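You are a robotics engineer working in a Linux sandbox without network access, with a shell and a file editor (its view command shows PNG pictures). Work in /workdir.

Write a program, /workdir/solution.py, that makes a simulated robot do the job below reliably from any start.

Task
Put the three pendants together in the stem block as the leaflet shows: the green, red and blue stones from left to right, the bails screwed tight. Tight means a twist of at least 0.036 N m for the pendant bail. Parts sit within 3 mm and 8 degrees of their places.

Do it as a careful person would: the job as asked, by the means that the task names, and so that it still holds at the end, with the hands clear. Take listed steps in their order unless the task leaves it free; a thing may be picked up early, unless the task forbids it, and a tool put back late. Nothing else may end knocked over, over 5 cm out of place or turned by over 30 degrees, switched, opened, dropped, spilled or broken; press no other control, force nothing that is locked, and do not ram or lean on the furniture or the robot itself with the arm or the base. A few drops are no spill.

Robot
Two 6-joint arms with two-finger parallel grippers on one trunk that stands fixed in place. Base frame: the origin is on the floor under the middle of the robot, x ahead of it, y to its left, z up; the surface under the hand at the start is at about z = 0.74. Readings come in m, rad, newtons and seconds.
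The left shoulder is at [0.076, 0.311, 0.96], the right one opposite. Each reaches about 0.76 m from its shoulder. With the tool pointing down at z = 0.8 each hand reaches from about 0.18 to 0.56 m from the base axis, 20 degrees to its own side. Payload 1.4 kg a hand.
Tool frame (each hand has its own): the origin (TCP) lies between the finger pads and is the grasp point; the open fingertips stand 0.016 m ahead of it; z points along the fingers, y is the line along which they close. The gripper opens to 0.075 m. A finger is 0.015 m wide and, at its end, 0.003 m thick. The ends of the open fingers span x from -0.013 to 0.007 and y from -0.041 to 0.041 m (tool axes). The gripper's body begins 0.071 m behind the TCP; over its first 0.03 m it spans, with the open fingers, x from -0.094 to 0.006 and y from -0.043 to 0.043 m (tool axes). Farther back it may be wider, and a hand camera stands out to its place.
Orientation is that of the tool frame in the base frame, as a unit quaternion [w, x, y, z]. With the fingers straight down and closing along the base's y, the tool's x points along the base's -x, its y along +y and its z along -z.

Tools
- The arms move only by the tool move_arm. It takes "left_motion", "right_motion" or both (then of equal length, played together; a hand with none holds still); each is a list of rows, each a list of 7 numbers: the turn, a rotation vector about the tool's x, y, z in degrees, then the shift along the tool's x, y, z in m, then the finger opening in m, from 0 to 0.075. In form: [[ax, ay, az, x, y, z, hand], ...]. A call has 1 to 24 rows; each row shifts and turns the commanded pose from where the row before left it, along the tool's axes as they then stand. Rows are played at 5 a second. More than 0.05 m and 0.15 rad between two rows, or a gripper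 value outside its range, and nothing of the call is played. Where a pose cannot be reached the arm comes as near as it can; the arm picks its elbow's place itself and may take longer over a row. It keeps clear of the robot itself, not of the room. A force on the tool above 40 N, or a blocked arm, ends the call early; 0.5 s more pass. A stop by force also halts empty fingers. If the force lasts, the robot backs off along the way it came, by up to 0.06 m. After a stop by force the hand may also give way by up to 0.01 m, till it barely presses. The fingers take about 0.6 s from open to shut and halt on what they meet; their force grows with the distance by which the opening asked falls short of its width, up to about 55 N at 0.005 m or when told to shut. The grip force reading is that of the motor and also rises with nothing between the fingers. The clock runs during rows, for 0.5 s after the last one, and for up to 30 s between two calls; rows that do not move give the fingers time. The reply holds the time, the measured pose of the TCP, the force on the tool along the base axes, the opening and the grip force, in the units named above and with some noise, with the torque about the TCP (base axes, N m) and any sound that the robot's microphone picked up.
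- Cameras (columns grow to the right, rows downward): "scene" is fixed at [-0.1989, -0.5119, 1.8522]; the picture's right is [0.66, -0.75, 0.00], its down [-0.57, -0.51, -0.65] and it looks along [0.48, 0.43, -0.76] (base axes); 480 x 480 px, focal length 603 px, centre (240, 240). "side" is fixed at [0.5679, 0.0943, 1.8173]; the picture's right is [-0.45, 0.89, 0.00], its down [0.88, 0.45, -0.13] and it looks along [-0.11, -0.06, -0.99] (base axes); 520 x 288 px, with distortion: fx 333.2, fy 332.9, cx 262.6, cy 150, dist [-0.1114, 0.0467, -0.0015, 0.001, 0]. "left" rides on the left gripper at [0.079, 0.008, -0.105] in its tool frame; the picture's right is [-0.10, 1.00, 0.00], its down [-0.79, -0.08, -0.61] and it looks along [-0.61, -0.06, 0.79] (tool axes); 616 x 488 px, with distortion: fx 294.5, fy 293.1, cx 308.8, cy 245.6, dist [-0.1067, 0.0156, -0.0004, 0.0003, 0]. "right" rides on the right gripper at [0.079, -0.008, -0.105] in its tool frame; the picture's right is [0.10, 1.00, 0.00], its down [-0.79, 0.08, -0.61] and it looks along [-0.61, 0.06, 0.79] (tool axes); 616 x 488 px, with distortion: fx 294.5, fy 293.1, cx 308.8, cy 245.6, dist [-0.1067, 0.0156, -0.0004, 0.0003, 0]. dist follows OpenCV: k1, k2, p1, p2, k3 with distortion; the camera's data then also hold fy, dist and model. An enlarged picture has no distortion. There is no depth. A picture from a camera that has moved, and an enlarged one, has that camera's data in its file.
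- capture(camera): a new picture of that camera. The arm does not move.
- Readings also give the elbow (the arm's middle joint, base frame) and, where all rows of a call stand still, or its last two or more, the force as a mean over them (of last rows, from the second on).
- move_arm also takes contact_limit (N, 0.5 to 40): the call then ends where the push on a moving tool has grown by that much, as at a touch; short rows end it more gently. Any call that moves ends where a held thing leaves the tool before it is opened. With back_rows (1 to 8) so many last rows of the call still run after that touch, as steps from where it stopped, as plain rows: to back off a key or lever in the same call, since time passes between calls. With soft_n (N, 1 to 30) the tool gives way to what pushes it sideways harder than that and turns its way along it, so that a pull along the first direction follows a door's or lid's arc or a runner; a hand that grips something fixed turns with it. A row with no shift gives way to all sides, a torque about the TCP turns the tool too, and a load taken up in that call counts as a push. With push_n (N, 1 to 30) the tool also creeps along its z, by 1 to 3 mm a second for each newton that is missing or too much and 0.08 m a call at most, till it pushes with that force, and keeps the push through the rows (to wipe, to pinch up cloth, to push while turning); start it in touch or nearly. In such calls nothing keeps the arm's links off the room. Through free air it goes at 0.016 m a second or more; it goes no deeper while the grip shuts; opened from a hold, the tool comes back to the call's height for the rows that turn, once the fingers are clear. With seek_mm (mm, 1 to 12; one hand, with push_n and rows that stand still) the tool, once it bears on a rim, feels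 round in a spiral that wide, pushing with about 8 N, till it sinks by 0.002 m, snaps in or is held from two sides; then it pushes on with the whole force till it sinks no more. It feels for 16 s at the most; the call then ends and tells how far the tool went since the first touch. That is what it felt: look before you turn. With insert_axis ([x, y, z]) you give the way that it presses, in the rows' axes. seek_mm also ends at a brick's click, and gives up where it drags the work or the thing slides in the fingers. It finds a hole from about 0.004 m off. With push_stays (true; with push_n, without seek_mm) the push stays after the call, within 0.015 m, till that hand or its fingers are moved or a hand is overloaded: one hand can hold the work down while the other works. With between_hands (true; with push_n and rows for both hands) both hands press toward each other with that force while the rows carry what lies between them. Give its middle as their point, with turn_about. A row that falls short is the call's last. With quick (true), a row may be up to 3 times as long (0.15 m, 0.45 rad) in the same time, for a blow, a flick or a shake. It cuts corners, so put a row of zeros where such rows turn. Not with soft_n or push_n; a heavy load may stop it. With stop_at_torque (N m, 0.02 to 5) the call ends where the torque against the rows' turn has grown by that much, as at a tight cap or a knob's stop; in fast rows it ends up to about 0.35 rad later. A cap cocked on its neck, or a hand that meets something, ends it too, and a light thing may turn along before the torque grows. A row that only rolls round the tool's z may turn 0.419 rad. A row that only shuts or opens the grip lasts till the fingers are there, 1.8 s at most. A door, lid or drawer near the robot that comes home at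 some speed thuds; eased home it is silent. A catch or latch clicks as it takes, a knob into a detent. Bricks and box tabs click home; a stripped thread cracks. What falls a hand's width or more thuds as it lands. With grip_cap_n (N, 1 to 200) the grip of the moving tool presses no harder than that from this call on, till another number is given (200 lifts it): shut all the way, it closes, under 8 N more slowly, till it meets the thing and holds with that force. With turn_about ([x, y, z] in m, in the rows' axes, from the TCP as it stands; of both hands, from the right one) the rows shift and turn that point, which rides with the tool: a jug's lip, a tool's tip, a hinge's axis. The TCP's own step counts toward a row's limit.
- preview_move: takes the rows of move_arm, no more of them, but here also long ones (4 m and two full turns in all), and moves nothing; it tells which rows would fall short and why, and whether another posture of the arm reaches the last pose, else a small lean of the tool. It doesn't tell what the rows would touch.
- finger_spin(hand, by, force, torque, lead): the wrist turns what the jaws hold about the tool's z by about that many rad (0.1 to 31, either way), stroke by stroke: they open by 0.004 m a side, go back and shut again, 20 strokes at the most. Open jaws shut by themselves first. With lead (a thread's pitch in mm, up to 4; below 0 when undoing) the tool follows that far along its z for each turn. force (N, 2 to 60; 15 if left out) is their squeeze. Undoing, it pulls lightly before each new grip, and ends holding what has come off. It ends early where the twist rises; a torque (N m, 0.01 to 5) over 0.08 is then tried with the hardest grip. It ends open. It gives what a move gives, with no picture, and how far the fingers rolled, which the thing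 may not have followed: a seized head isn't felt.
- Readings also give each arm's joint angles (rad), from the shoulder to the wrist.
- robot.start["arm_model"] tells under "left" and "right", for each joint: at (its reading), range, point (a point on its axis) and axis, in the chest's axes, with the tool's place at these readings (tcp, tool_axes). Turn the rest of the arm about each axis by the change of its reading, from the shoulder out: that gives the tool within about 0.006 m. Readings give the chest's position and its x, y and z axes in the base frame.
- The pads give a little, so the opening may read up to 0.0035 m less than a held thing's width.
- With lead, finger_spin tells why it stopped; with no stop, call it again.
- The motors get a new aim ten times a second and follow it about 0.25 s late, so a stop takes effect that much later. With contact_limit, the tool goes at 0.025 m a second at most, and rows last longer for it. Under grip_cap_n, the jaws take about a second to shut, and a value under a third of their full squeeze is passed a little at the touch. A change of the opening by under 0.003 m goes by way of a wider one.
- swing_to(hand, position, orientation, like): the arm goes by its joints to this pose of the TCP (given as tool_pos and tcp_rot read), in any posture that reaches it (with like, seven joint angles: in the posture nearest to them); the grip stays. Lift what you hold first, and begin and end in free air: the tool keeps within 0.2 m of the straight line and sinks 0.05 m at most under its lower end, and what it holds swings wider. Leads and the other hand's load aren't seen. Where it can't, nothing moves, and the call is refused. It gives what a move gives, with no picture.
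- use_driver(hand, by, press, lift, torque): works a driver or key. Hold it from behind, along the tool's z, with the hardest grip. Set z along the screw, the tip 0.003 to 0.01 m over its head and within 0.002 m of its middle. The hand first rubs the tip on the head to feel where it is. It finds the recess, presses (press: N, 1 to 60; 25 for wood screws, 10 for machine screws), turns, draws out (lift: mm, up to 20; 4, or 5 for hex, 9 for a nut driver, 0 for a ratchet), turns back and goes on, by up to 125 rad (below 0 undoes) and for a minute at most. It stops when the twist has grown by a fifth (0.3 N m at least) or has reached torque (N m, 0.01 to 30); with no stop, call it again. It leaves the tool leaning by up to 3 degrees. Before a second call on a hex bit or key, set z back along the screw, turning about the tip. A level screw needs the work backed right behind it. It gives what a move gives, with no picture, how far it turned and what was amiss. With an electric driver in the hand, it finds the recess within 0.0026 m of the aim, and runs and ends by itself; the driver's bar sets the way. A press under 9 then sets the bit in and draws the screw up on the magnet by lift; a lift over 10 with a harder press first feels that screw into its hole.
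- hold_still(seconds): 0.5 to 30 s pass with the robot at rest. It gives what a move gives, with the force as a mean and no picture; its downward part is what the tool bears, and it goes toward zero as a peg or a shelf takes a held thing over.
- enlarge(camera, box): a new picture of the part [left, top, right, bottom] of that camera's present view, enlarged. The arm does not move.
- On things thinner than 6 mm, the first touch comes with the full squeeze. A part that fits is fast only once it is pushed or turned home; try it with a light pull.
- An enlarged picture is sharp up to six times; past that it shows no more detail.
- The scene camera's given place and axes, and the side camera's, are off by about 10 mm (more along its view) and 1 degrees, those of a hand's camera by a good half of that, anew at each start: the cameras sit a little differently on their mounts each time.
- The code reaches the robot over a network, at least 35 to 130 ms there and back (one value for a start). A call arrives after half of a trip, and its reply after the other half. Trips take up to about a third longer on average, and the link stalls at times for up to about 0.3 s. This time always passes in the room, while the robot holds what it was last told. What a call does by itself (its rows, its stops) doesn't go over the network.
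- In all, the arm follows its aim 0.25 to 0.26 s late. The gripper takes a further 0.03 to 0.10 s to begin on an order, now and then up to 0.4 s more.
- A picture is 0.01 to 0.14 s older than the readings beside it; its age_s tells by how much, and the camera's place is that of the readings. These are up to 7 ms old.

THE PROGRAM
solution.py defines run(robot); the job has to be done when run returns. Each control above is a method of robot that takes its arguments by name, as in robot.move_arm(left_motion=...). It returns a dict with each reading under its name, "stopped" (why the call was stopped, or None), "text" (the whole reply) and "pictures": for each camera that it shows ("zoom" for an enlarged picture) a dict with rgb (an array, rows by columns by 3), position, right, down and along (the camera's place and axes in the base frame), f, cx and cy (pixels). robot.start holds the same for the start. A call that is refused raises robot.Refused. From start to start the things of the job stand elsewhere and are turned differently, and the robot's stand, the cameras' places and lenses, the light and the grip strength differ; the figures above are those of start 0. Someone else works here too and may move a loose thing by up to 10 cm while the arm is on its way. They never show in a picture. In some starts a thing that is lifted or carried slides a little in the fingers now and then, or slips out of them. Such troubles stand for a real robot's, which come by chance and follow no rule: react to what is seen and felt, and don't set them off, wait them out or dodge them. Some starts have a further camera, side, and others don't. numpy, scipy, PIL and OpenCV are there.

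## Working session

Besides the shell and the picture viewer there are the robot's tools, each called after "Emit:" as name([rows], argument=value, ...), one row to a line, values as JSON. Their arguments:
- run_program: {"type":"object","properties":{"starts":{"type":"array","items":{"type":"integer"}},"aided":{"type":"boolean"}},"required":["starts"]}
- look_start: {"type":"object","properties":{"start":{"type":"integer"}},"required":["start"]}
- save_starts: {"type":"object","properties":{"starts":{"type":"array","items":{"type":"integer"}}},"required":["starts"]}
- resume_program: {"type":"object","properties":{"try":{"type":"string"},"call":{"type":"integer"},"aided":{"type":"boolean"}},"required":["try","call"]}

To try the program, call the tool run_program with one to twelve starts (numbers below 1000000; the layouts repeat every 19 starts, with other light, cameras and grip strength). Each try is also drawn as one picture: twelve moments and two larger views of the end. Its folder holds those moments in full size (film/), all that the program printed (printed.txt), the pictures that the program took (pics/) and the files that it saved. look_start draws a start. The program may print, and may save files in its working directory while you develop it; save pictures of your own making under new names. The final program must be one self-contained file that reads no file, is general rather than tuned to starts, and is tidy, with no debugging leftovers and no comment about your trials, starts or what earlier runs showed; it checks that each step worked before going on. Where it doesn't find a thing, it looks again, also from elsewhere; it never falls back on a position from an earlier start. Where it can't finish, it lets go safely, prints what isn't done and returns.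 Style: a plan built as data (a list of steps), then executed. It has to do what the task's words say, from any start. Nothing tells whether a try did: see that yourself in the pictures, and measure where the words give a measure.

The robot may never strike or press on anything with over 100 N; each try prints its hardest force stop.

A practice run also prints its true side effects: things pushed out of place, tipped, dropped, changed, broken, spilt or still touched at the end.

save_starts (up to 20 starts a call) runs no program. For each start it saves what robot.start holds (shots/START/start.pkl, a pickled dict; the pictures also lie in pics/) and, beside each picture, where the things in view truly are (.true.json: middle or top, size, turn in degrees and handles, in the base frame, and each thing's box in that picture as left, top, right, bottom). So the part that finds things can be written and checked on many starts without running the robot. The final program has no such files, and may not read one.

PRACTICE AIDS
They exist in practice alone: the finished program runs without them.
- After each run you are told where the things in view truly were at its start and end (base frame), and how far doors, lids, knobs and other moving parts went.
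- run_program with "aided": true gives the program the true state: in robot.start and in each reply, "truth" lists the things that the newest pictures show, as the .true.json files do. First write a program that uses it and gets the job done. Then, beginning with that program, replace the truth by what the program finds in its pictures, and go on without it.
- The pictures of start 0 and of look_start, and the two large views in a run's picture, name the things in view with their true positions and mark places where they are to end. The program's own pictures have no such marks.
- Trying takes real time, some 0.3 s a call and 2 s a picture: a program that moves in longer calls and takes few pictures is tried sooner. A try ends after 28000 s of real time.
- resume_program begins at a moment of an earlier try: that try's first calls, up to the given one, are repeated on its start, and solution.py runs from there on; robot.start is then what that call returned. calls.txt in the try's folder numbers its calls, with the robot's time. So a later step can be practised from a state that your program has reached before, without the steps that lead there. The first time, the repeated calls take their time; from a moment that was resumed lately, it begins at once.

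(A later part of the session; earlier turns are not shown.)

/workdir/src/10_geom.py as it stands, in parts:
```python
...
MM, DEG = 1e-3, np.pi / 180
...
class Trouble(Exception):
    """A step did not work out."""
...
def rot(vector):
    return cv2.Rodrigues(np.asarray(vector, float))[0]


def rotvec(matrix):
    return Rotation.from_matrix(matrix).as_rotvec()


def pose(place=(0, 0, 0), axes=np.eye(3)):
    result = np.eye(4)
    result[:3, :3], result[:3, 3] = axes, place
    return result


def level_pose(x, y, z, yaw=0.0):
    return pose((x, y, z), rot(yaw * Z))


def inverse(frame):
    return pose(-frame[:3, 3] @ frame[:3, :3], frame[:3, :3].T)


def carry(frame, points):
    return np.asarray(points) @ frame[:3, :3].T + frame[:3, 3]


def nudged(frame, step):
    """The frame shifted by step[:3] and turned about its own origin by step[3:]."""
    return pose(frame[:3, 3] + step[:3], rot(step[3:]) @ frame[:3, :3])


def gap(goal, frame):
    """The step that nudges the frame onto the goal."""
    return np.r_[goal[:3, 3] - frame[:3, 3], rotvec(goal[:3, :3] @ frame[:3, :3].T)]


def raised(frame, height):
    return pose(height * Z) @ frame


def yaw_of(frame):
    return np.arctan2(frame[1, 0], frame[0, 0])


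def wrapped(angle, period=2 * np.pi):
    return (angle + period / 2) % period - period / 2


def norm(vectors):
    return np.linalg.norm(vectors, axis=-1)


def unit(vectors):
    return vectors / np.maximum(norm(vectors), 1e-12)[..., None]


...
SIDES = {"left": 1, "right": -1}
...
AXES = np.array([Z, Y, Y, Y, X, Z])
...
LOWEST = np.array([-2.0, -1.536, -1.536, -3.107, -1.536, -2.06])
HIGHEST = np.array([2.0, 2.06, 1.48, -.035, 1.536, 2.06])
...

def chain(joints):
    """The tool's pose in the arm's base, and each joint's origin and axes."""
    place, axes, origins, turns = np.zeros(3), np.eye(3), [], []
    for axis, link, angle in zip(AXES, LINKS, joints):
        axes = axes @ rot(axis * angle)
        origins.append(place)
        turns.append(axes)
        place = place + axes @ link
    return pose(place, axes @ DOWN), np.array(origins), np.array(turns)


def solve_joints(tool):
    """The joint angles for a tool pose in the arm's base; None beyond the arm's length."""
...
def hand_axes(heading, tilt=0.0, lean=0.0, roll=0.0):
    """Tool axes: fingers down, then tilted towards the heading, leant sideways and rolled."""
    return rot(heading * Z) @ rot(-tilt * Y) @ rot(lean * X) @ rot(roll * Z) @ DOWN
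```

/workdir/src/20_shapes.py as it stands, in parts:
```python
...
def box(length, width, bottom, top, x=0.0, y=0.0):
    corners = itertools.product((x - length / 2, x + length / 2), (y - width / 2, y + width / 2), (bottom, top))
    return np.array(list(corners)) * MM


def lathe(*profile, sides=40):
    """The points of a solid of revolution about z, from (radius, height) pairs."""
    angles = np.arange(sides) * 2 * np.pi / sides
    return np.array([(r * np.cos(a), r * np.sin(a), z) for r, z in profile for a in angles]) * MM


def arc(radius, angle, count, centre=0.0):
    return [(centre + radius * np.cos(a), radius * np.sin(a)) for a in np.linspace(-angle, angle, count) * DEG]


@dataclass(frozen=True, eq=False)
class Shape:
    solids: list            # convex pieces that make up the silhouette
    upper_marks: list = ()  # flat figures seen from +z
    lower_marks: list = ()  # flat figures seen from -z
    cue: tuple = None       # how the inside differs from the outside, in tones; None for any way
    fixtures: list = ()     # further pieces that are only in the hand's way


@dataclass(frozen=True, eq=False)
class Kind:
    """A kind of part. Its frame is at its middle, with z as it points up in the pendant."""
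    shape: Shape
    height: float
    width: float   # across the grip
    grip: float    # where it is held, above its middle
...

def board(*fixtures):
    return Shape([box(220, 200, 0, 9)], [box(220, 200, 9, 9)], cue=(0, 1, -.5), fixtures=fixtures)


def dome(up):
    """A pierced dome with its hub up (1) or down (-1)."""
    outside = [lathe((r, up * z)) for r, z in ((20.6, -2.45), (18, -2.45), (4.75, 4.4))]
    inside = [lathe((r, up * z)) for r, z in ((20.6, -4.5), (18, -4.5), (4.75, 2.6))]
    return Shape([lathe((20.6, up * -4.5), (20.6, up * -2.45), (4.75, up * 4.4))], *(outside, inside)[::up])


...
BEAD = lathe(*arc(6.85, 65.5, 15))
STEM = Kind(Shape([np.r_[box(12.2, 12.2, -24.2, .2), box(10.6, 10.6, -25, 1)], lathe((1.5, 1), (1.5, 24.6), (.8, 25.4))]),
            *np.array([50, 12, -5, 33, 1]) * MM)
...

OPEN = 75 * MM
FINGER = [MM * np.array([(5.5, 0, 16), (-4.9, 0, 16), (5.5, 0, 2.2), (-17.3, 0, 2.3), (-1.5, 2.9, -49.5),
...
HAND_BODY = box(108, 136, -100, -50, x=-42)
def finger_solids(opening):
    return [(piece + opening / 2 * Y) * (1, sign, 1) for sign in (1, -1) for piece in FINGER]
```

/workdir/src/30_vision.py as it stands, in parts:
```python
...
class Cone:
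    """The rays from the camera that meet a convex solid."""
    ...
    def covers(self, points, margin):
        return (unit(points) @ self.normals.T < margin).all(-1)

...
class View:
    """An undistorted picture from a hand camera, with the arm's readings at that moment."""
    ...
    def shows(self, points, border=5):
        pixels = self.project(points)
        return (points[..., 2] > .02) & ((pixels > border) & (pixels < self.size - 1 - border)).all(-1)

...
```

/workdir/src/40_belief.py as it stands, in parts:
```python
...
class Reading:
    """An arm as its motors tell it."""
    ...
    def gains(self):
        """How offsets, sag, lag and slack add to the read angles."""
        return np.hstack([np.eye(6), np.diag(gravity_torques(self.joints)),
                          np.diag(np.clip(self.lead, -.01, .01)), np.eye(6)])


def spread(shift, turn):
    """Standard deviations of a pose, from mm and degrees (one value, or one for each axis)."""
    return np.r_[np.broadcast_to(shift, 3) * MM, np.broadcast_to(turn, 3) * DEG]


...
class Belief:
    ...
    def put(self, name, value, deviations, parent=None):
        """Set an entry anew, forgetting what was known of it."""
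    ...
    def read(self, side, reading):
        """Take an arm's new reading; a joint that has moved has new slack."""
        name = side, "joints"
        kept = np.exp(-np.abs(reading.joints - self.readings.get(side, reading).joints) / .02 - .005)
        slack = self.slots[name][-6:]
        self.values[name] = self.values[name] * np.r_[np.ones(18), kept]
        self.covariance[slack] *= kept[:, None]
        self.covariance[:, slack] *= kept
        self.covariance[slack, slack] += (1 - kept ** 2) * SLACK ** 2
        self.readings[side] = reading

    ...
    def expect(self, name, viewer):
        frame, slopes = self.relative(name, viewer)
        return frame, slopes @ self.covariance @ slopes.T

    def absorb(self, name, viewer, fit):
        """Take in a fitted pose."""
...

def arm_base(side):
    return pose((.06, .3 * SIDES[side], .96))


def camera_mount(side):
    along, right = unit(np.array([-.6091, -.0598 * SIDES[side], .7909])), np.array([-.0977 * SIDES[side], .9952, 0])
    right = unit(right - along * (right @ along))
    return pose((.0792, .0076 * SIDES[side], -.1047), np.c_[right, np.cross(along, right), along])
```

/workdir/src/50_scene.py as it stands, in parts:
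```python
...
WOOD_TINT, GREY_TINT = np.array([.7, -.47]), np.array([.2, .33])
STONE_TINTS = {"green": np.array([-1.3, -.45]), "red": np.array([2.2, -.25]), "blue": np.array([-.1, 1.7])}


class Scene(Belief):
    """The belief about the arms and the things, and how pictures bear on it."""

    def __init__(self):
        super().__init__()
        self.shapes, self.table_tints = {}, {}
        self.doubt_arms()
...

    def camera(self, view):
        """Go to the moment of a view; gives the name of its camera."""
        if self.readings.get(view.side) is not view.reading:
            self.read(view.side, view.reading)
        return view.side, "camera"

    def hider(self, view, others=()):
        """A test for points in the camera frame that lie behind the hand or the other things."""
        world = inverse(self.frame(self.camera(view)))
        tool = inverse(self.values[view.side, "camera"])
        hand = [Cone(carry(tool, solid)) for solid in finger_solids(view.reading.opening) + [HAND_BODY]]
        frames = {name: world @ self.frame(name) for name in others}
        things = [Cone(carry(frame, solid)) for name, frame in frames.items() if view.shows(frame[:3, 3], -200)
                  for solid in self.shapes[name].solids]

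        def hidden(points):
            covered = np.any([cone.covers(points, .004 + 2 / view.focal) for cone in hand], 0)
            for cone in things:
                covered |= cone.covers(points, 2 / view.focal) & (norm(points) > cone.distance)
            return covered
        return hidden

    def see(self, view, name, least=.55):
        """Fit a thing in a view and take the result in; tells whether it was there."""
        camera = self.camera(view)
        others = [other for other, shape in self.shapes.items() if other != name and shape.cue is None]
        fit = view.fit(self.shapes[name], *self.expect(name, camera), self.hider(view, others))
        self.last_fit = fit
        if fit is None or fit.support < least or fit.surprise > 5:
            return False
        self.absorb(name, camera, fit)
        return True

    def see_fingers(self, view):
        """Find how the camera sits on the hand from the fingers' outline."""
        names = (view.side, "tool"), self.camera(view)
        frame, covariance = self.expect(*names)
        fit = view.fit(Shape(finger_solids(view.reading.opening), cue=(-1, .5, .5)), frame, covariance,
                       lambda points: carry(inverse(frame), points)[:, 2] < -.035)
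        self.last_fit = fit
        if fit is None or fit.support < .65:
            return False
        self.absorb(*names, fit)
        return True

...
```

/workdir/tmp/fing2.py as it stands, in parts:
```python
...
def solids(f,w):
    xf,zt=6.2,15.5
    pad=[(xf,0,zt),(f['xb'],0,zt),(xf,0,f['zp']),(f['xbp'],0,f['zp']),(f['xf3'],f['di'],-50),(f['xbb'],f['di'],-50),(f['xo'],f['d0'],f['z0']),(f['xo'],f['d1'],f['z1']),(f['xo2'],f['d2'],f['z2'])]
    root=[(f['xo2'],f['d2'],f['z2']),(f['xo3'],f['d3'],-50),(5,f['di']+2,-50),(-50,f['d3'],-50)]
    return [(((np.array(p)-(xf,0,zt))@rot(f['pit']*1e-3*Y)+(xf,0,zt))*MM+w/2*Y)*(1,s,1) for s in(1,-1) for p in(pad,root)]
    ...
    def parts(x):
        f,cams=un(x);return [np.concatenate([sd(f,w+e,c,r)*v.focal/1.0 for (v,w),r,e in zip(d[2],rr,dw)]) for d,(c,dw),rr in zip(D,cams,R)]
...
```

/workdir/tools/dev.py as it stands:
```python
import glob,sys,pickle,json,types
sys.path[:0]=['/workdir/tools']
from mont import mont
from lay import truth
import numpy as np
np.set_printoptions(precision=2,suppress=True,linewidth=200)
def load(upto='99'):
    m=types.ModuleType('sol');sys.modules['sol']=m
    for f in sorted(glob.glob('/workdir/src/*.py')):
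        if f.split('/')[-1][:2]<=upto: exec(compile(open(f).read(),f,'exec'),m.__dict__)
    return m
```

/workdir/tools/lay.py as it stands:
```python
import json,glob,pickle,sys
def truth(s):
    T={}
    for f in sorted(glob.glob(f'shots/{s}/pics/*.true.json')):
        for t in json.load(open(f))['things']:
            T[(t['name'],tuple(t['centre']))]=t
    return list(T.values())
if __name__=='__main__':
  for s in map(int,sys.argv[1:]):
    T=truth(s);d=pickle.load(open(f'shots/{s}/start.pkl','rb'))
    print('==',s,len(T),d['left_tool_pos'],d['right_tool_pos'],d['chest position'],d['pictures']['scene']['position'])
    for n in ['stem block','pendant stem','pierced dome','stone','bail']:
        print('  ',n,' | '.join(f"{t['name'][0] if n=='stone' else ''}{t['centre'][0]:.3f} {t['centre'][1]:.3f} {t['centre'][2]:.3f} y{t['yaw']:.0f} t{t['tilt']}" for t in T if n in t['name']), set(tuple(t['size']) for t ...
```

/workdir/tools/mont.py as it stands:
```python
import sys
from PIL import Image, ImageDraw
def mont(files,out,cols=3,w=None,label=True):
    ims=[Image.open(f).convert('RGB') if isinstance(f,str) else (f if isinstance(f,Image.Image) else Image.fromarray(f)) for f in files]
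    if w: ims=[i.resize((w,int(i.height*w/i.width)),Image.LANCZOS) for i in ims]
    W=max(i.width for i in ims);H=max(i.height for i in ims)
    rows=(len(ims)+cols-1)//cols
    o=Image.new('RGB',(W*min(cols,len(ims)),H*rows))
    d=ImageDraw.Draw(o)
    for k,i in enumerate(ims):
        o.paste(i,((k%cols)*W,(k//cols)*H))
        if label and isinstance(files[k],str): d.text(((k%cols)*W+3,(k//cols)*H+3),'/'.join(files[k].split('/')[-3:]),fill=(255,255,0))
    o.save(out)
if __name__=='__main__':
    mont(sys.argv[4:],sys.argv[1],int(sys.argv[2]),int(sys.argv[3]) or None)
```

View /workdir/tmp/m.png

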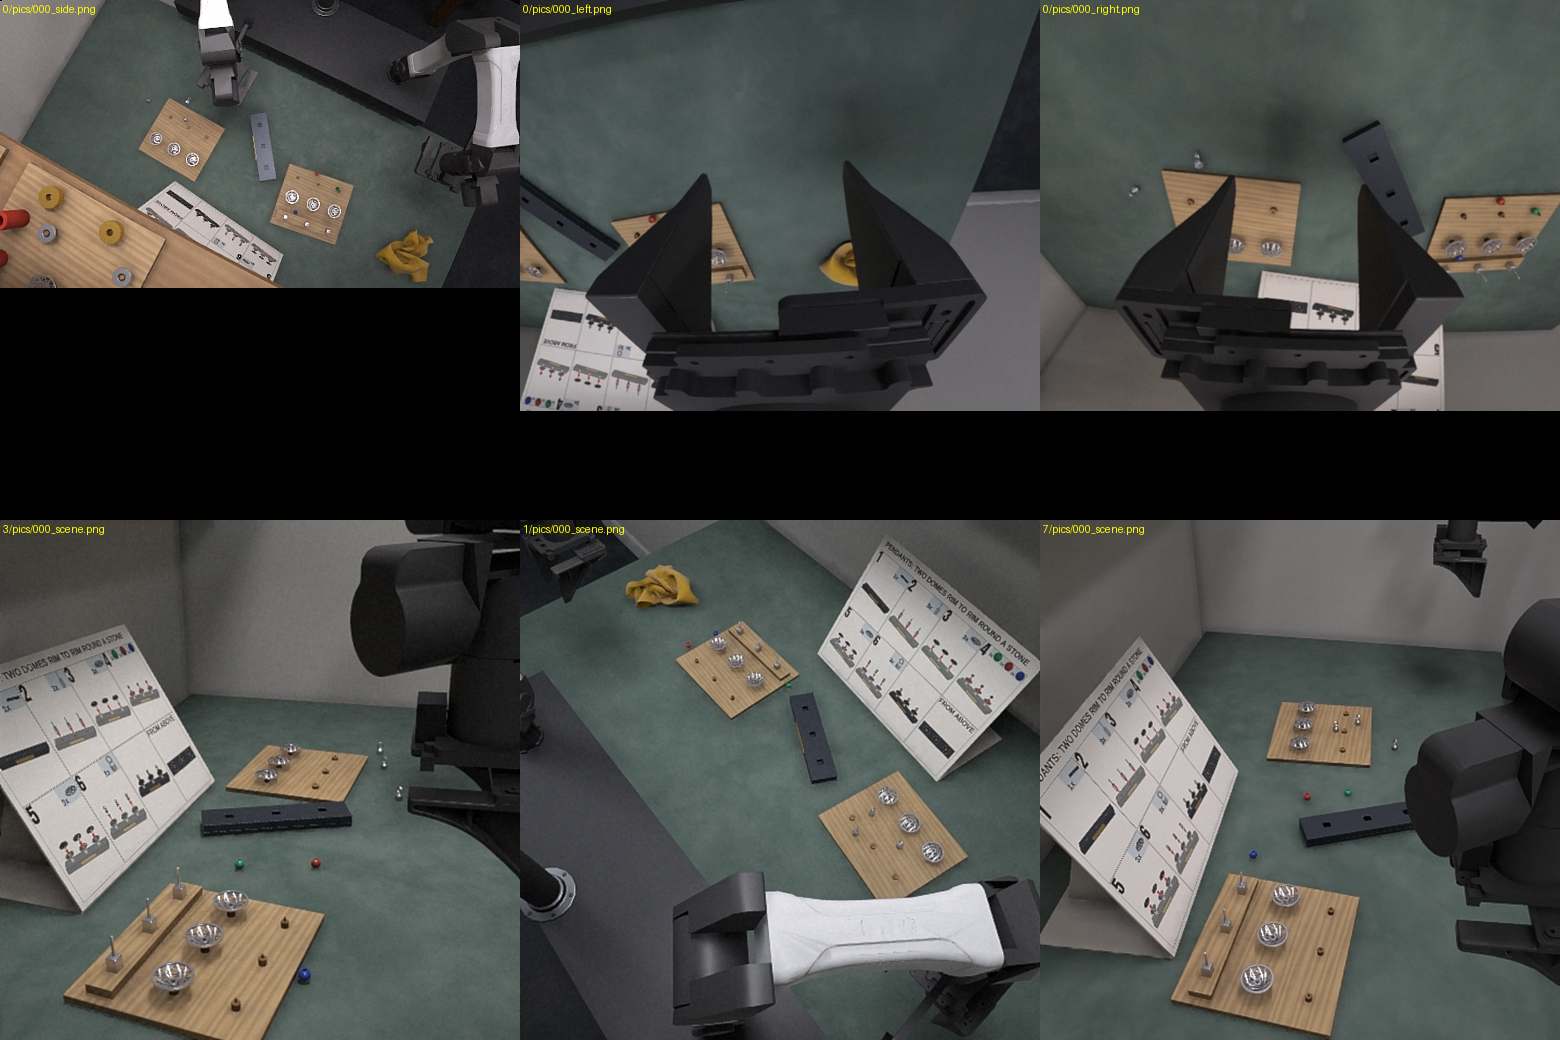

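```bash
cd /workdir && df -h . | tail -1 && du -sh runs && head -12 runs/012_start0/calls.txt | cut -c1-250 && python - <<'E'
import re
p='src/20_shapes.py';s=open(p).read()
a=s.index('@dataclass(frozen=True, eq=False)\nclass Kind');b=s.index('def board(')
s=s[:a]+'''@dataclass(frozen=True, eq=False)
class Kind:
    """A kind of part. Its frame is at its middle, with z as it points up in the pendant."""
    shape: Shape
    width: float    # across the grip
    grip: float     # where it is held, above its middle
    mouth: float    # where it first meets the pin or socket, above its middle
    seat: float     # where its middle ends up, above the table
    let_go: float   # from how far above its seat it may slide home by itself
    squeeze: float  # the grip force
    rests: tuple    # the ways in which it can lie about: (height of its middle, turn about y, turn about its own z)
    area: tuple     # the least and the most that it covers in a picture


'''+s[b:]
a=s.index('STEM = Kind');b=s.index('OPEN = 75')
s=s[:a]+'''BLOCK_TOP, PIN_TIP = 20 * MM, 58.4 * MM
STEM = Kind(Shape([np.r_[box(12.2, 12.2, -24.2, .2), box(10.6, 10.6, -25, 1)], lathe((1.5, 1), (1.5, 24.6), (.8, 25.4))]),
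            *np.array([12, -5, -25, 33, 1]) * MM, 15, ((25, 0, 0), (6, 90, 0)), (150, 650))
LOWER_DOME = Kind(dome(-1), *np.array([40, 3, -4.5, 38.5, 3]) * MM, 8, ((4.5, 0, 0), (4.5, 180, 0)), (300, 1600))
STONE = Kind(Shape([BEAD], [lathe((2.84, 6.23))], [lathe((2.84, -6.23))]),
             *np.array([13, 0, -6.2, 42.5, 5]) * MM, 12, ((6.3, 0, 0),), (60, 260))
UPPER_DOME = Kind(dome(1), *np.array([40, -3.2, 2.6, 47.5, 4]) * MM, 8, LOWER_DOME.rests, LOWER_DOME.area)
BAIL = Kind(Shape([lathe((6.4, -12), (6.4, -3.3), (3, .3)),
                   lathe(*arc(1.15, 90, 5, centre=5), sides=24)[:, [0, 2, 1]] + 6.1 * MM * Z]),
            *np.array([12, -6, -12, 64, 0]) * MM, 12, ((12, 0, 0), (6.2, 90, 25), (6.2, 90, 90), (6.2, 90, 155)), (70, 700))

'''+s[b:]
s+='''

def camera_mount(side):
    along, right = unit(np.array([-.6091, -.0598 * SIDES[side], .7909])), np.array([-.0977 * SIDES[side], .9952, 0])
    right = unit(right - along * (right @ along))
    return pose((.0792, .0076 * SIDES[side], -.1047), np.c_[right, np.cross(along, right), along])


def edge_points(solid, spacing):
    """Points along all the lines between a solid's corners."""
    points = np.concatenate([np.linspace(a, b, 2 + int(norm(b - a) / spacing)) for a, b in itertools.combinations(solid, 2)])
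    return np.r_[solid, points[np.unique(np.round(points / spacing), axis=0, return_index=True)[1]]]


@functools.cache
def hand_points(side, opening):
    bulk = [HAND_BODY - 20 * MM * Z, carry(camera_mount(side), box(48, 48, -28, 2))]
    return np.concatenate([edge_points(solid, 5 * MM) for solid in finger_solids(opening)]
                          + [edge_points(solid, 15 * MM) for solid in bulk])
'''
open(p,'w').write(s)
p='src/40_belief.py';s=open(p).read();s=s[:s.index('\n\ndef arm_base')];open(p,'w').write(s)
p='src/10_geom.py';s=open(p).read();s='import functools\n'+s
s=s.replace('''def chain(joints):''','''def arm_base(side):
    return pose((.06, .3 * SIDES[side], .96))


def chain(joints):''');open(p,'w').write(s)
E
python - <<'E'
import sys;sys.path.insert(0,'/workdir/tools')
from dev import *
S=load('50');print(S.hand_points('left',.02).shape,[len(S.edge_points(s,.005)) for s in S.finger_solids(.02)])
for s in range(19):
    print(s,[(t['name'][:3]+t['name'][-4:],t['centre'],t['tilt']) for t in truth(s) if t['tilt'] not in(0,180,1,2)])
E
```

```text
/dev/vda        252G  2.7G   79G   4% /
1.2G	runs
1 0.9 s swing_to
2 2.4 s swing_to
3 3.5 s swing_to
4 3.6 s enlarge
5 4.7 s move_arm
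6 4.8 s enlarge
7 5.9 s move_arm
8 7.0 s swing_to
9 7.3 s enlarge
10 7.4 s enlarge
11 7.4 s enlarge
12 7.5 s enlarge
(639, 3) [141, 57, 141, 57]
0 [('penbail', [0.409, -0.268, 0.746], 89)]
1 []
2 [('penbail', [0.444, -0.119, 0.746], 89)]
3 []
4 [('penbail', [0.411, -0.253, 0.746], 89)]
5 [('penbail', [0.416, -0.208, 0.746], 89)]
6 [('grebead', [0.395, 0.341, 0.746], 97)]
7 []
8 [('grebead', [0.689, 0.347, 0.746], 97), ('penbail', [0.468, -0.119, 0.746], 89)]
9 []
10 [('grebead', [0.542, 0.065, 0.746], 83), ('penbail', [0.557, -0.116, 0.746], 89), ('penbail', [0.447, -0.382, 0.746], 89)]
11 []
12 []
13 []
14 []
15 []
16 []
17 []
18 []
```

```bash
cd /workdir && python - <<'E'
p='src/40_belief.py';s=open(p).read()
s=s.replace('''        name = side, "joints"
        kept =''','''        if reading is self.readings.get(side):
            return
        name = side, "joints"
        kept =''')
open(p,'w').write(s)
p='src/50_scene.py';s=open(p).read()
s=s.replace('''        if self.readings.get(view.side) is not view.reading:
            self.read(view.side, view.reading)
''','''        self.read(view.side, view.reading)
''')
s=s.replace('''"blue": np.array([-.1, 1.7])}
''','''"blue": np.array([-.1, 1.7])}
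FACETS = unit(np.array([way for way in itertools.product((-1, 0, 1), (-1, 0, 1), (0, 1)) if any(way)]))


def behind_box(eye, points, solid):
    """Whether the lines from the eye to the points run into a box."""
    ends = (np.array([solid.min(0), solid.max(0)])[:, None] - eye) / (points - eye + 1e-12)
    return np.maximum(ends.min(0).max(-1), 0) < np.minimum(ends.max(0).min(-1), 1.002)
''')
a=s.index('    def camera(self');
s=s[:a]+'''    def hang(self, name, parent, deviations, frame=None):
        """Let a thing ride with another one from now on."""
        frame = self.frame(name) if frame is None else frame
        self.put(name, inverse(self.frame(parent)) @ frame, deviations, parent)

    def slabs(self):
        return [name for name, shape in self.shapes.items() if shape.cue is not None]

    def points(self, name):
        return carry(self.frame(name), np.concatenate(self.shapes[name].solids))

    def floor(self, place):
        """The height of the surface under a place."""
        tops = [0]
        for name in self.slabs():
            spot = carry(inverse(self.frame(name)), place)[:2]
            for solid in (*self.shapes[name].solids, *self.shapes[name].fixtures):
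                low, high = solid[:, :2].min(0), solid[:, :2].max(0)
                if ((low < spot) & (spot < high) & (high - low > .02)).all():
                    tops.append(solid[:, 2].max())
        return TABLE + max(tops)

    def room(self, *ignored):
        """A measure of how near some points come to the table and the things on it."""
        walls = []
        for name, shape in self.shapes.items():
            if name not in ignored:
                frame = self.frame(name)
                normals = FACETS @ rot(yaw_of(frame) * Z).T
                walls += [np.c_[normals, (carry(frame, solid) @ normals.T).max(0)] for solid in (*shape.solids, *shape.fixtures)]
        normals, offsets = np.split(np.array(walls), [3], -1)

        def clearance(points):
            low = points[points[:, 2] < TABLE + .1]
            return (normals @ low.T - offsets).max(1).min(initial=points[:, 2].min() - TABLE)
        return clearance

'''+s[a:]
a=s.index('        frames = {name: world @');b=s.index('    def see_fingers')
s=s[:a]+'''        frames, slabs = {name: world @ self.frame(name) for name in others}, self.slabs()
        things = [Cone(carry(frame, solid)) for name, frame in frames.items()
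                  if name not in slabs and view.shows(frame[:3, 3], -200) for solid in self.shapes[name].solids]
        boxes = [(inverse(frame), solid) for name, frame in frames.items() if name in slabs
                 for solid in (*self.shapes[name].solids, *self.shapes[name].fixtures)]

        def hidden(points):
            covered = np.any([cone.covers(points, .004 + 2 / view.focal) for cone in hand], 0)
            for cone in things:
                covered |= cone.covers(points, 2 / view.focal) & (norm(points) > cone.distance)
            for back, solid in boxes:
                covered |= behind_box(back[:3, 3], carry(back, points), solid)
            return covered
        return hidden

    def match(self, view, name):
        """Fit a thing in a view; None if too little of it shows."""
        others = [other for other in self.shapes if other != name]
        return view.fit(self.shapes[name], *self.expect(name, self.camera(view)), self.hider(view, others))

    def see(self, view, name, least=.55):
        """Fit a thing in a view and take the result in; tells whether it was there."""
        fit = self.match(view, name)
        if fit is None or fit.support < least or fit.surprise > 5:
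            return False
        self.absorb(name, self.camera(view), fit)
        return True

'''+s[b:]
s=s.replace("        self.last_fit = fit\n","")
open(p,'w').write(s)
E
cat > src/60_arm.py <<'E'


# ---------------------------------------------------------------- moving an arm

FRICTION = np.array([3, 8, 8, 6, 4, 3]) * 1e-3
FINE = spread((.2, .2, .3), .7)
PINCH = np.array([.4, 0, 12]) * MM
CRUISE = TABLE + .11


def bearing(side, place):
    """The direction from an arm's base to a place."""
    x, y = (place - arm_base(side)[:3, 3])[:2]
    return np.arctan2(y, x)


class Arm:
    """An arm, steered in the scene's frame. Each joint's command leads it by what its friction holds back."""

    def __init__(self, robot, scene, side):
        self.robot, self.scene, self.side = robot, scene, side
        self.tool, self.eye = (side, "tool"), (side, "camera")
        self.opening, self.command, self.parked = OPEN, None, False
        self.note(robot.start)

    def note(self, reply, command=None):
        """Take in a reply. Without a command, or after a stop, the motors' aim is only roughly known."""
        sign = SIDES[self.side]
        angles = np.delete(reply[f"{self.side}_joint angles"], 2) - np.pi / 2 * np.array([0, 0, 1, 1, 1, 0])
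        joints = angles * (-sign, 1, 1, 1, sign, sign)
        self.in_step = command is not None and not reply["stopped"] and self.in_step
        self.command = joints if command is None or reply["stopped"] else command
        self.reading = Reading(joints, self.command - joints, reply[f"{self.side}_gripper_width"])
        self.scene.read(self.side, self.reading)

    def frame(self):
        self.scene.read(self.side, self.reading)
        return self.scene.frame(self.tool)

    def joints_for(self, goal, margin=0.0):
        """The angles that the motors read with the tool at a pose; None if it is out of reach."""
        values = self.scene.values
        true = joints = solve_joints(inverse(values[self.side, "base"]) @ goal @ inverse(values[self.tool]))
        if true is None:
            return None
        for _ in range(1 if margin else 3):
            joints = true - Reading(joints, self.reading.lead, 0).gains() @ values[self.side, "joints"]
        return joints if ((joints > LOWEST + margin) & (joints < HIGHEST - margin)).all() else None

    def joints_near(self, goal):
        """The angles for a pose, with the fingers tilted outwards as far as it takes to reach it."""
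        hinge = rot(bearing(self.side, goal[:3, 3]) * Z) @ Y
        for tilt in np.arange(0, 60, 2) * DEG:
            joints = self.joints_for(nudged(goal, np.r_[0, 0, 0, -tilt * hinge]))
            if joints is not None:
                return joints
        raise Trouble(f"the {self.side} arm cannot reach {goal[:3, 3].round(3)}")

    def play(self, commands, pace=.03, rest=1, **options):
        """Go through a list of joint commands."""
        path = [chain(self.command)[0]]
        for start, end in itertools.pairwise([self.command, *commands]):
            way = gap(chain(end)[0], path[-1])
            count = int(np.ceil(max(norm(way[:3]) / pace, norm(way[3:]) / .11) - 1e-6))
            path += [chain(joints)[0] for joints in np.linspace(start, end, count + 1)[1:]]
        steps = [inverse(here) @ there for here, there in itertools.pairwise(path)] + rest * [np.eye(4)]
        rows = [np.r_[rotvec(step[:3, :3]) / DEG, step[:3, 3], self.opening].tolist() for step in steps]
        for first in range(0, len(rows), 24):
            reply = self.robot.move_arm(**{f"{self.side}_motion": rows[first:first + 24]}, **options)
            self.note(reply, commands[-1])
            self.parked = False
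            if reply["stopped"]:
                raise Trouble(f"the {self.side} arm stopped: {reply['stopped']}")

    def grip(self, opening, force=200):
        self.opening = opening
        self.play([self.command], rest=2, grip_cap_n=force)

    def swing(self, goal):
        """A wide move through free air; it also makes the motors' aim known."""
        command = self.joints_near(goal)
        aim = arm_base(self.side) @ chain(command)[0]
        turn = Rotation.from_matrix(aim[:3, :3]).as_quat()[[3, 0, 1, 2]]
        reply = self.robot.swing_to(hand=self.side, position=aim[:3, 3].tolist(), orientation=turn.tolist())
        self.in_step, self.parked = True, False
        self.note(reply, command)

    def travel(self, goal):
        """Up, over and down to a pose."""
        if self.frame()[2, 3] < CRUISE - .01:
            self.glide(raised(self.frame(), CRUISE - self.frame()[2, 3]), pace=.02)
        if not self.in_step:
            self.swing(raised(self.frame(), .02))
        start, first = self.frame(), self.reading.joints
        over = raised(goal, max(0, CRUISE - goal[2, 3]))
        last = self.joints_near(over)
        ends, route = [chain(joints)[0][:3, 3] for joints in (first, last)], [first]
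        for share in np.linspace(0, 1, 3 + int(norm(over[:3, 3] - start[:3, 3]) / .028))[1:]:
            between = first + share * (last - first)
            straight = solve_joints(pose(ends[0] + share * (ends[1] - ends[0]), chain(between)[0][:3, :3]))
            route.append(straight if straight is not None and ((straight > LOWEST) & (straight < HIGHEST)).all() else between)
        drop = over[2, 3] - goal[2, 3]
        route += [self.joints_near(raised(goal, height)) for height in np.arange(0, drop, .02)[::-1]]
        lead, commands = self.reading.lead, []
        for before, joints in itertools.pairwise(route):
            lead = np.clip(lead + 4 * (joints - before), -FRICTION, FRICTION)
            commands.append(joints + lead)
        self.play(commands, rest=2)

    def glide(self, goal, focus=PINCH, pace=.008, most_lead=.035, **options):
        """A short, exact move of a point on the tool. Joints that would only turn back a little are left alone."""
        here, joints, lead = self.frame(), self.reading.joints, self.reading.lead
        needed = self.joints_near(goal) - joints
        tool, origins, turns = chain(joints)
        axes = np.einsum("jab,jb->ja", turns, AXES)
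        slopes = np.c_[np.cross(axes, carry(tool, focus) - origins), axes].T / FINE[:, None]
        steps = [used * np.linalg.lstsq(slopes * used, slopes @ needed, rcond=None)[0] for used in itertools.product((0, 1), repeat=6)]
        step = min(steps, key=lambda s: norm(slopes @ (s - needed)) ** 2 + np.sum(s * lead < 0) + .1 * np.count_nonzero(s))
        if not step.any():
            return
        new_lead = np.where(step, np.sign(step) * np.clip(np.sign(step) * lead, FRICTION, most_lead), lead)
        errors = self.scene.values[self.side, "joints"]
        start = joints + new_lead - (Reading(joints, new_lead, 0).gains() - self.reading.gains()) @ errors
        way = gap(goal, here)
        shares = np.linspace(0, 1, 2 + int(norm(way[:3]) / .016))[1:]
        route = [self.joints_near(nudged(here, share * way)) - joints + share * (step - needed) for share in shares]
        self.play([start] + [start + offset for offset in route], pace, **options)

    def miss(self, goal, focus=PINCH):
        return carry(goal, focus) - carry(self.frame(), focus)

    def settle(self, goal, focus=PINCH, tolerance=.4 * MM):
        for _ in range(6):
            self.glide(goal, focus)
            if norm(self.miss(goal, focus)) < tolerance:
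                break

    def park(self):
        if not self.parked:
            sign = SIDES[self.side]
            self.travel(pose((.25, .42 * sign, .95), hand_axes(.5 * sign)))
            self.parked = True

    def look(self, points=None, margin=.02):
        """A view from the hand's camera, whole or enlarged on some points."""
        lens = self.robot.start["pictures"][self.side]
        size = np.array(lens["rgb"].shape[1::-1])
        middle = half = size / 2
        if points is not None:
            seen = carry(inverse(self.frame() @ self.scene.values[self.eye]), points)
            flat = seen[:, :2] / seen[:, 2:]
            pixels = flat / (1 + .107 * norm(flat)[:, None] ** 2) * lens["f"] + (lens["cx"], lens["cy"])
            extent = np.ptp(pixels, axis=0) + 2 * margin * lens["f"] / seen[:, 2].mean()
            half = half * np.clip((extent / size).max(), 1 / 5, 1)
            middle = np.clip((pixels.min(0) + pixels.max(0)) / 2, half, size - half)
        reply = self.robot.enlarge(camera=self.side, box=np.r_[middle - half, middle + half].round().astype(int).tolist())
        picture = reply["pictures"]["zoom"]
        axes = Rotation.from_matrix(np.c_[picture["right"], picture["down"], picture["along"]]).as_matrix()
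        joints = solve_joints(inverse(arm_base(self.side)) @ pose(picture["position"], axes) @ inverse(camera_mount(self.side)))
        self.reading = Reading(joints, self.command - joints, self.reading.opening)
        return View(picture, self.side, self.reading)
E
cat > src/70_plan.py <<'E'


# ---------------------------------------------------------------- choosing grasps and ways

HOVER = 40 * MM
BENCH = level_pose(.305, 0, TABLE, -90 * DEG)
NEAR_EDGE, LEAFLET_FOOT = .175, .665


@dataclass
class Grasp:
    arm: Arm
    axes: np.ndarray  # the tool's axes at the pick
    opening: float
    end: np.ndarray   # the tool's pose where it lets go


def pinching(place, axes):
    """The tool pose that has a place between its fingertips."""
    return pose(place - axes @ (PINCH - 4 * MM * axes[2, 0] * X), axes)


def strain(arm, tool):
    """How awkward a pose is for an arm; infinite if it cannot come down on it."""
    joints = arm.joints_for(tool, .06)
    if joints is None or joints[2] < -1.05 or arm.joints_for(raised(tool, HOVER), .02) is None:
        return np.inf
    tilt = np.arccos(-tool[2, 2].clip(-1, 1))
    return (tilt / .45) ** 2 + (joints[4] / .7) ** 2 + (joints[5] / 1.4) ** 2 + 5 * max(0, -.65 - joints[2])


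def crowding(clearance, arm, tool, opening):
    """How cramped the hand is at a pose; infinite if it touches something."""
    free = clearance(carry(raised(tool, 4 * MM), hand_points(arm.side, opening)))
    sight = np.linspace(PINCH, camera_mount(arm.side)[:3, 3], 40)
    return np.inf if free < 1 * MM else 2 * max(0, 4 - free / MM) + 2 * (clearance(carry(tool, sight)) < 0)


def headings_for(kind, frame):
    """The directions along which the fingers may lie on a part, each with a cost."""
    axis = frame[:3, 2]
    if kind in (STEM, BAIL) and abs(axis[2]) < .7:
        return [(np.arctan2(axis[1], axis[0]) + (flip + skew) * DEG, abs(skew) / 3) for flip in (0, 180) for skew in (0, -12, 12, -24, 24)]
    return [(yaw_of(frame) + turn * DEG, 0) for turn in range(0, 360, 90 if kind is STEM else 15)]


def best_grasp(scene, arms, name, kind, ending):
    """The cheapest grasp of a part, given the cost and pose of an ending for each way of holding it."""
    frame, clearance = scene.frame(name), scene.room(name)
    place = carry(frame, kind.grip * Z)
    options = []
    for arm, (heading, cost), tilt in itertools.product(arms, headings_for(kind, frame), range(-35, 50, 5)):
        tool = pinching(place, hand_axes(heading, tilt * DEG))
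        options.append((cost + strain(arm, tool), arm, tool))
    least, best = np.inf, None
    for cost, arm, tool in sorted(options, key=lambda option: option[0]):
        if cost >= least:
            break
        cramp, opening = min((crowding(clearance, arm, tool, kind.width + spare * MM) + extra, kind.width + spare * MM)
                             for spare, extra in ((14, 0), (9, 1), (6, 3)))
        if cost + cramp < least:
            last, end = ending(arm, inverse(tool) @ frame)
            if cost + cramp + last < least:
                least, best = cost + cramp + last, Grasp(arm, tool[:3, :3], opening, end)
    return best


def seating(scene, name, kind, seat):
    """An ending with the part on its seat. A bail has to be held along its axis, to be spun."""
    clearance = scene.room(name)

    def ending(arm, held):
        if held[2, 2] > -np.cos((4 if kind is BAIL else 47) * DEG) or abs(held[1, 2]) > .2:
            return np.inf, None
        tools = [seat @ level_pose(0, 0, kind.let_go, turn * DEG) @ inverse(held) for turn in range(0, 360, 90 if kind is STEM else 15)]
        costs = [strain(arm, tool) for tool in tools]
        costs = [cost + (crowding(clearance, arm, raised(tool, 4 * MM), kind.width + 6 * MM) if cost < np.inf else 0)
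                 for cost, tool in zip(costs, tools)]
        return min(costs), tools[np.argmin(costs)]
    return ending


def block_gaps(places, yaw, points):
    """How far the block stays from the nearest of some points, for each of its places."""
    offsets = (points[:, :2] - places[..., None, :2]) @ rot(yaw * Z)[:2, :2]
    return (np.abs(offsets) - BLOCK.solids[0].max(0)[:2]).max(-1).min(-1, initial=np.inf)


def drag_route(scene):
    """The block's poses on its cheapest way to the bench, round the boards and, if it can be, round the loose parts."""
    start = scene.frame("block")
    shifts = np.meshgrid(np.arange(-28, 10), np.arange(-20, 21), indexing="ij")
    places, yaws = start[:2, 3] + .012 * np.stack(shifts, -1), yaw_of(start) + np.arange(0, 360, 7.5) * DEG
    fixed = np.concatenate([carry(scene.frame(f"{side} board"), edge_points(box(220, 200, 0, 0)[::2], .015)) for side in SIDES]
                           + [np.linspace((x, -.4, 0), (x, .4, 0), 60) for x in (NEAR_EDGE, LEAFLET_FOOT)])
    loose = np.concatenate([scene.points(name)[::20] for name in scene.shapes if name not in scene.slabs()])
    to_fixed, to_loose = (np.stack([block_gaps(places, yaw, points) for yaw in yaws], -1) for points in (fixed, loose))
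    toll = 1 + 40 * np.clip(1 - to_fixed / .022, 0, None) ** 3 + 8 * np.clip(1.5 - to_loose / .02, 0, 1)
    astray = np.clip(np.abs(places - BENCH[:2, 3]) - (.022, .025), 0, None).sum(-1)[..., None] / .012
    askew = np.clip(np.abs(wrapped(yaws - yaw_of(BENCH))) / DEG - 8, 0, None) / 7.5
    moves = np.array([move for move in itertools.product((-1, 0, 1), repeat=3) if any(move)])
    toll[[0, -1]] = toll[:, [0, -1]] = np.inf
    cost, onward = 200 * (astray + askew) + 2 * toll, np.full(toll.shape, -1)
    for _, (number, move) in itertools.product(range(40), enumerate(moves)):
        through = np.roll(cost, -move, (0, 1, 2)) + norm(move) * toll
        onward[through < cost], cost = number, np.minimum(cost, through)
    route = [(28, 20, 0)]
    while onward[route[-1]] >= 0:
        route.append(tuple((route[-1] + moves[onward[route[-1]]]) % toll.shape))
    return [level_pose(*places[i, j], TABLE, yaws[k]) for i, j, k in route]


def block_grasp(scene, arms, route):
    """The arm and the tool's pose on the block that take it farthest along a route, and how far."""
    clearance = scene.room("block")
    best = -np.inf, None
    for arm, along, flip, tilt in itertools.product(arms, range(-90, 91, 30), (0, np.pi), (0, 15, 30)):
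        hold = pinching(np.array([along, 0, 9]) * MM, hand_axes(flip, tilt * DEG))
        costs = []
        for frame in route:
            cost = strain(arm, frame @ hold)
            if cost == np.inf or crowding(clearance, arm, frame @ hold, 56 * MM if costs else 70 * MM) == np.inf:
                break
            costs.append(cost)
        merit = len(costs) - np.mean(costs) - abs(along) / 25 if len(costs) > 1 else -np.inf
        if merit > best[0]:
            best = merit, (arm, hold, len(costs))
    if best[1] is None:
        raise Trouble("no hand can get hold of the block")
    return best[1]
E
```

```text
(no output)
```

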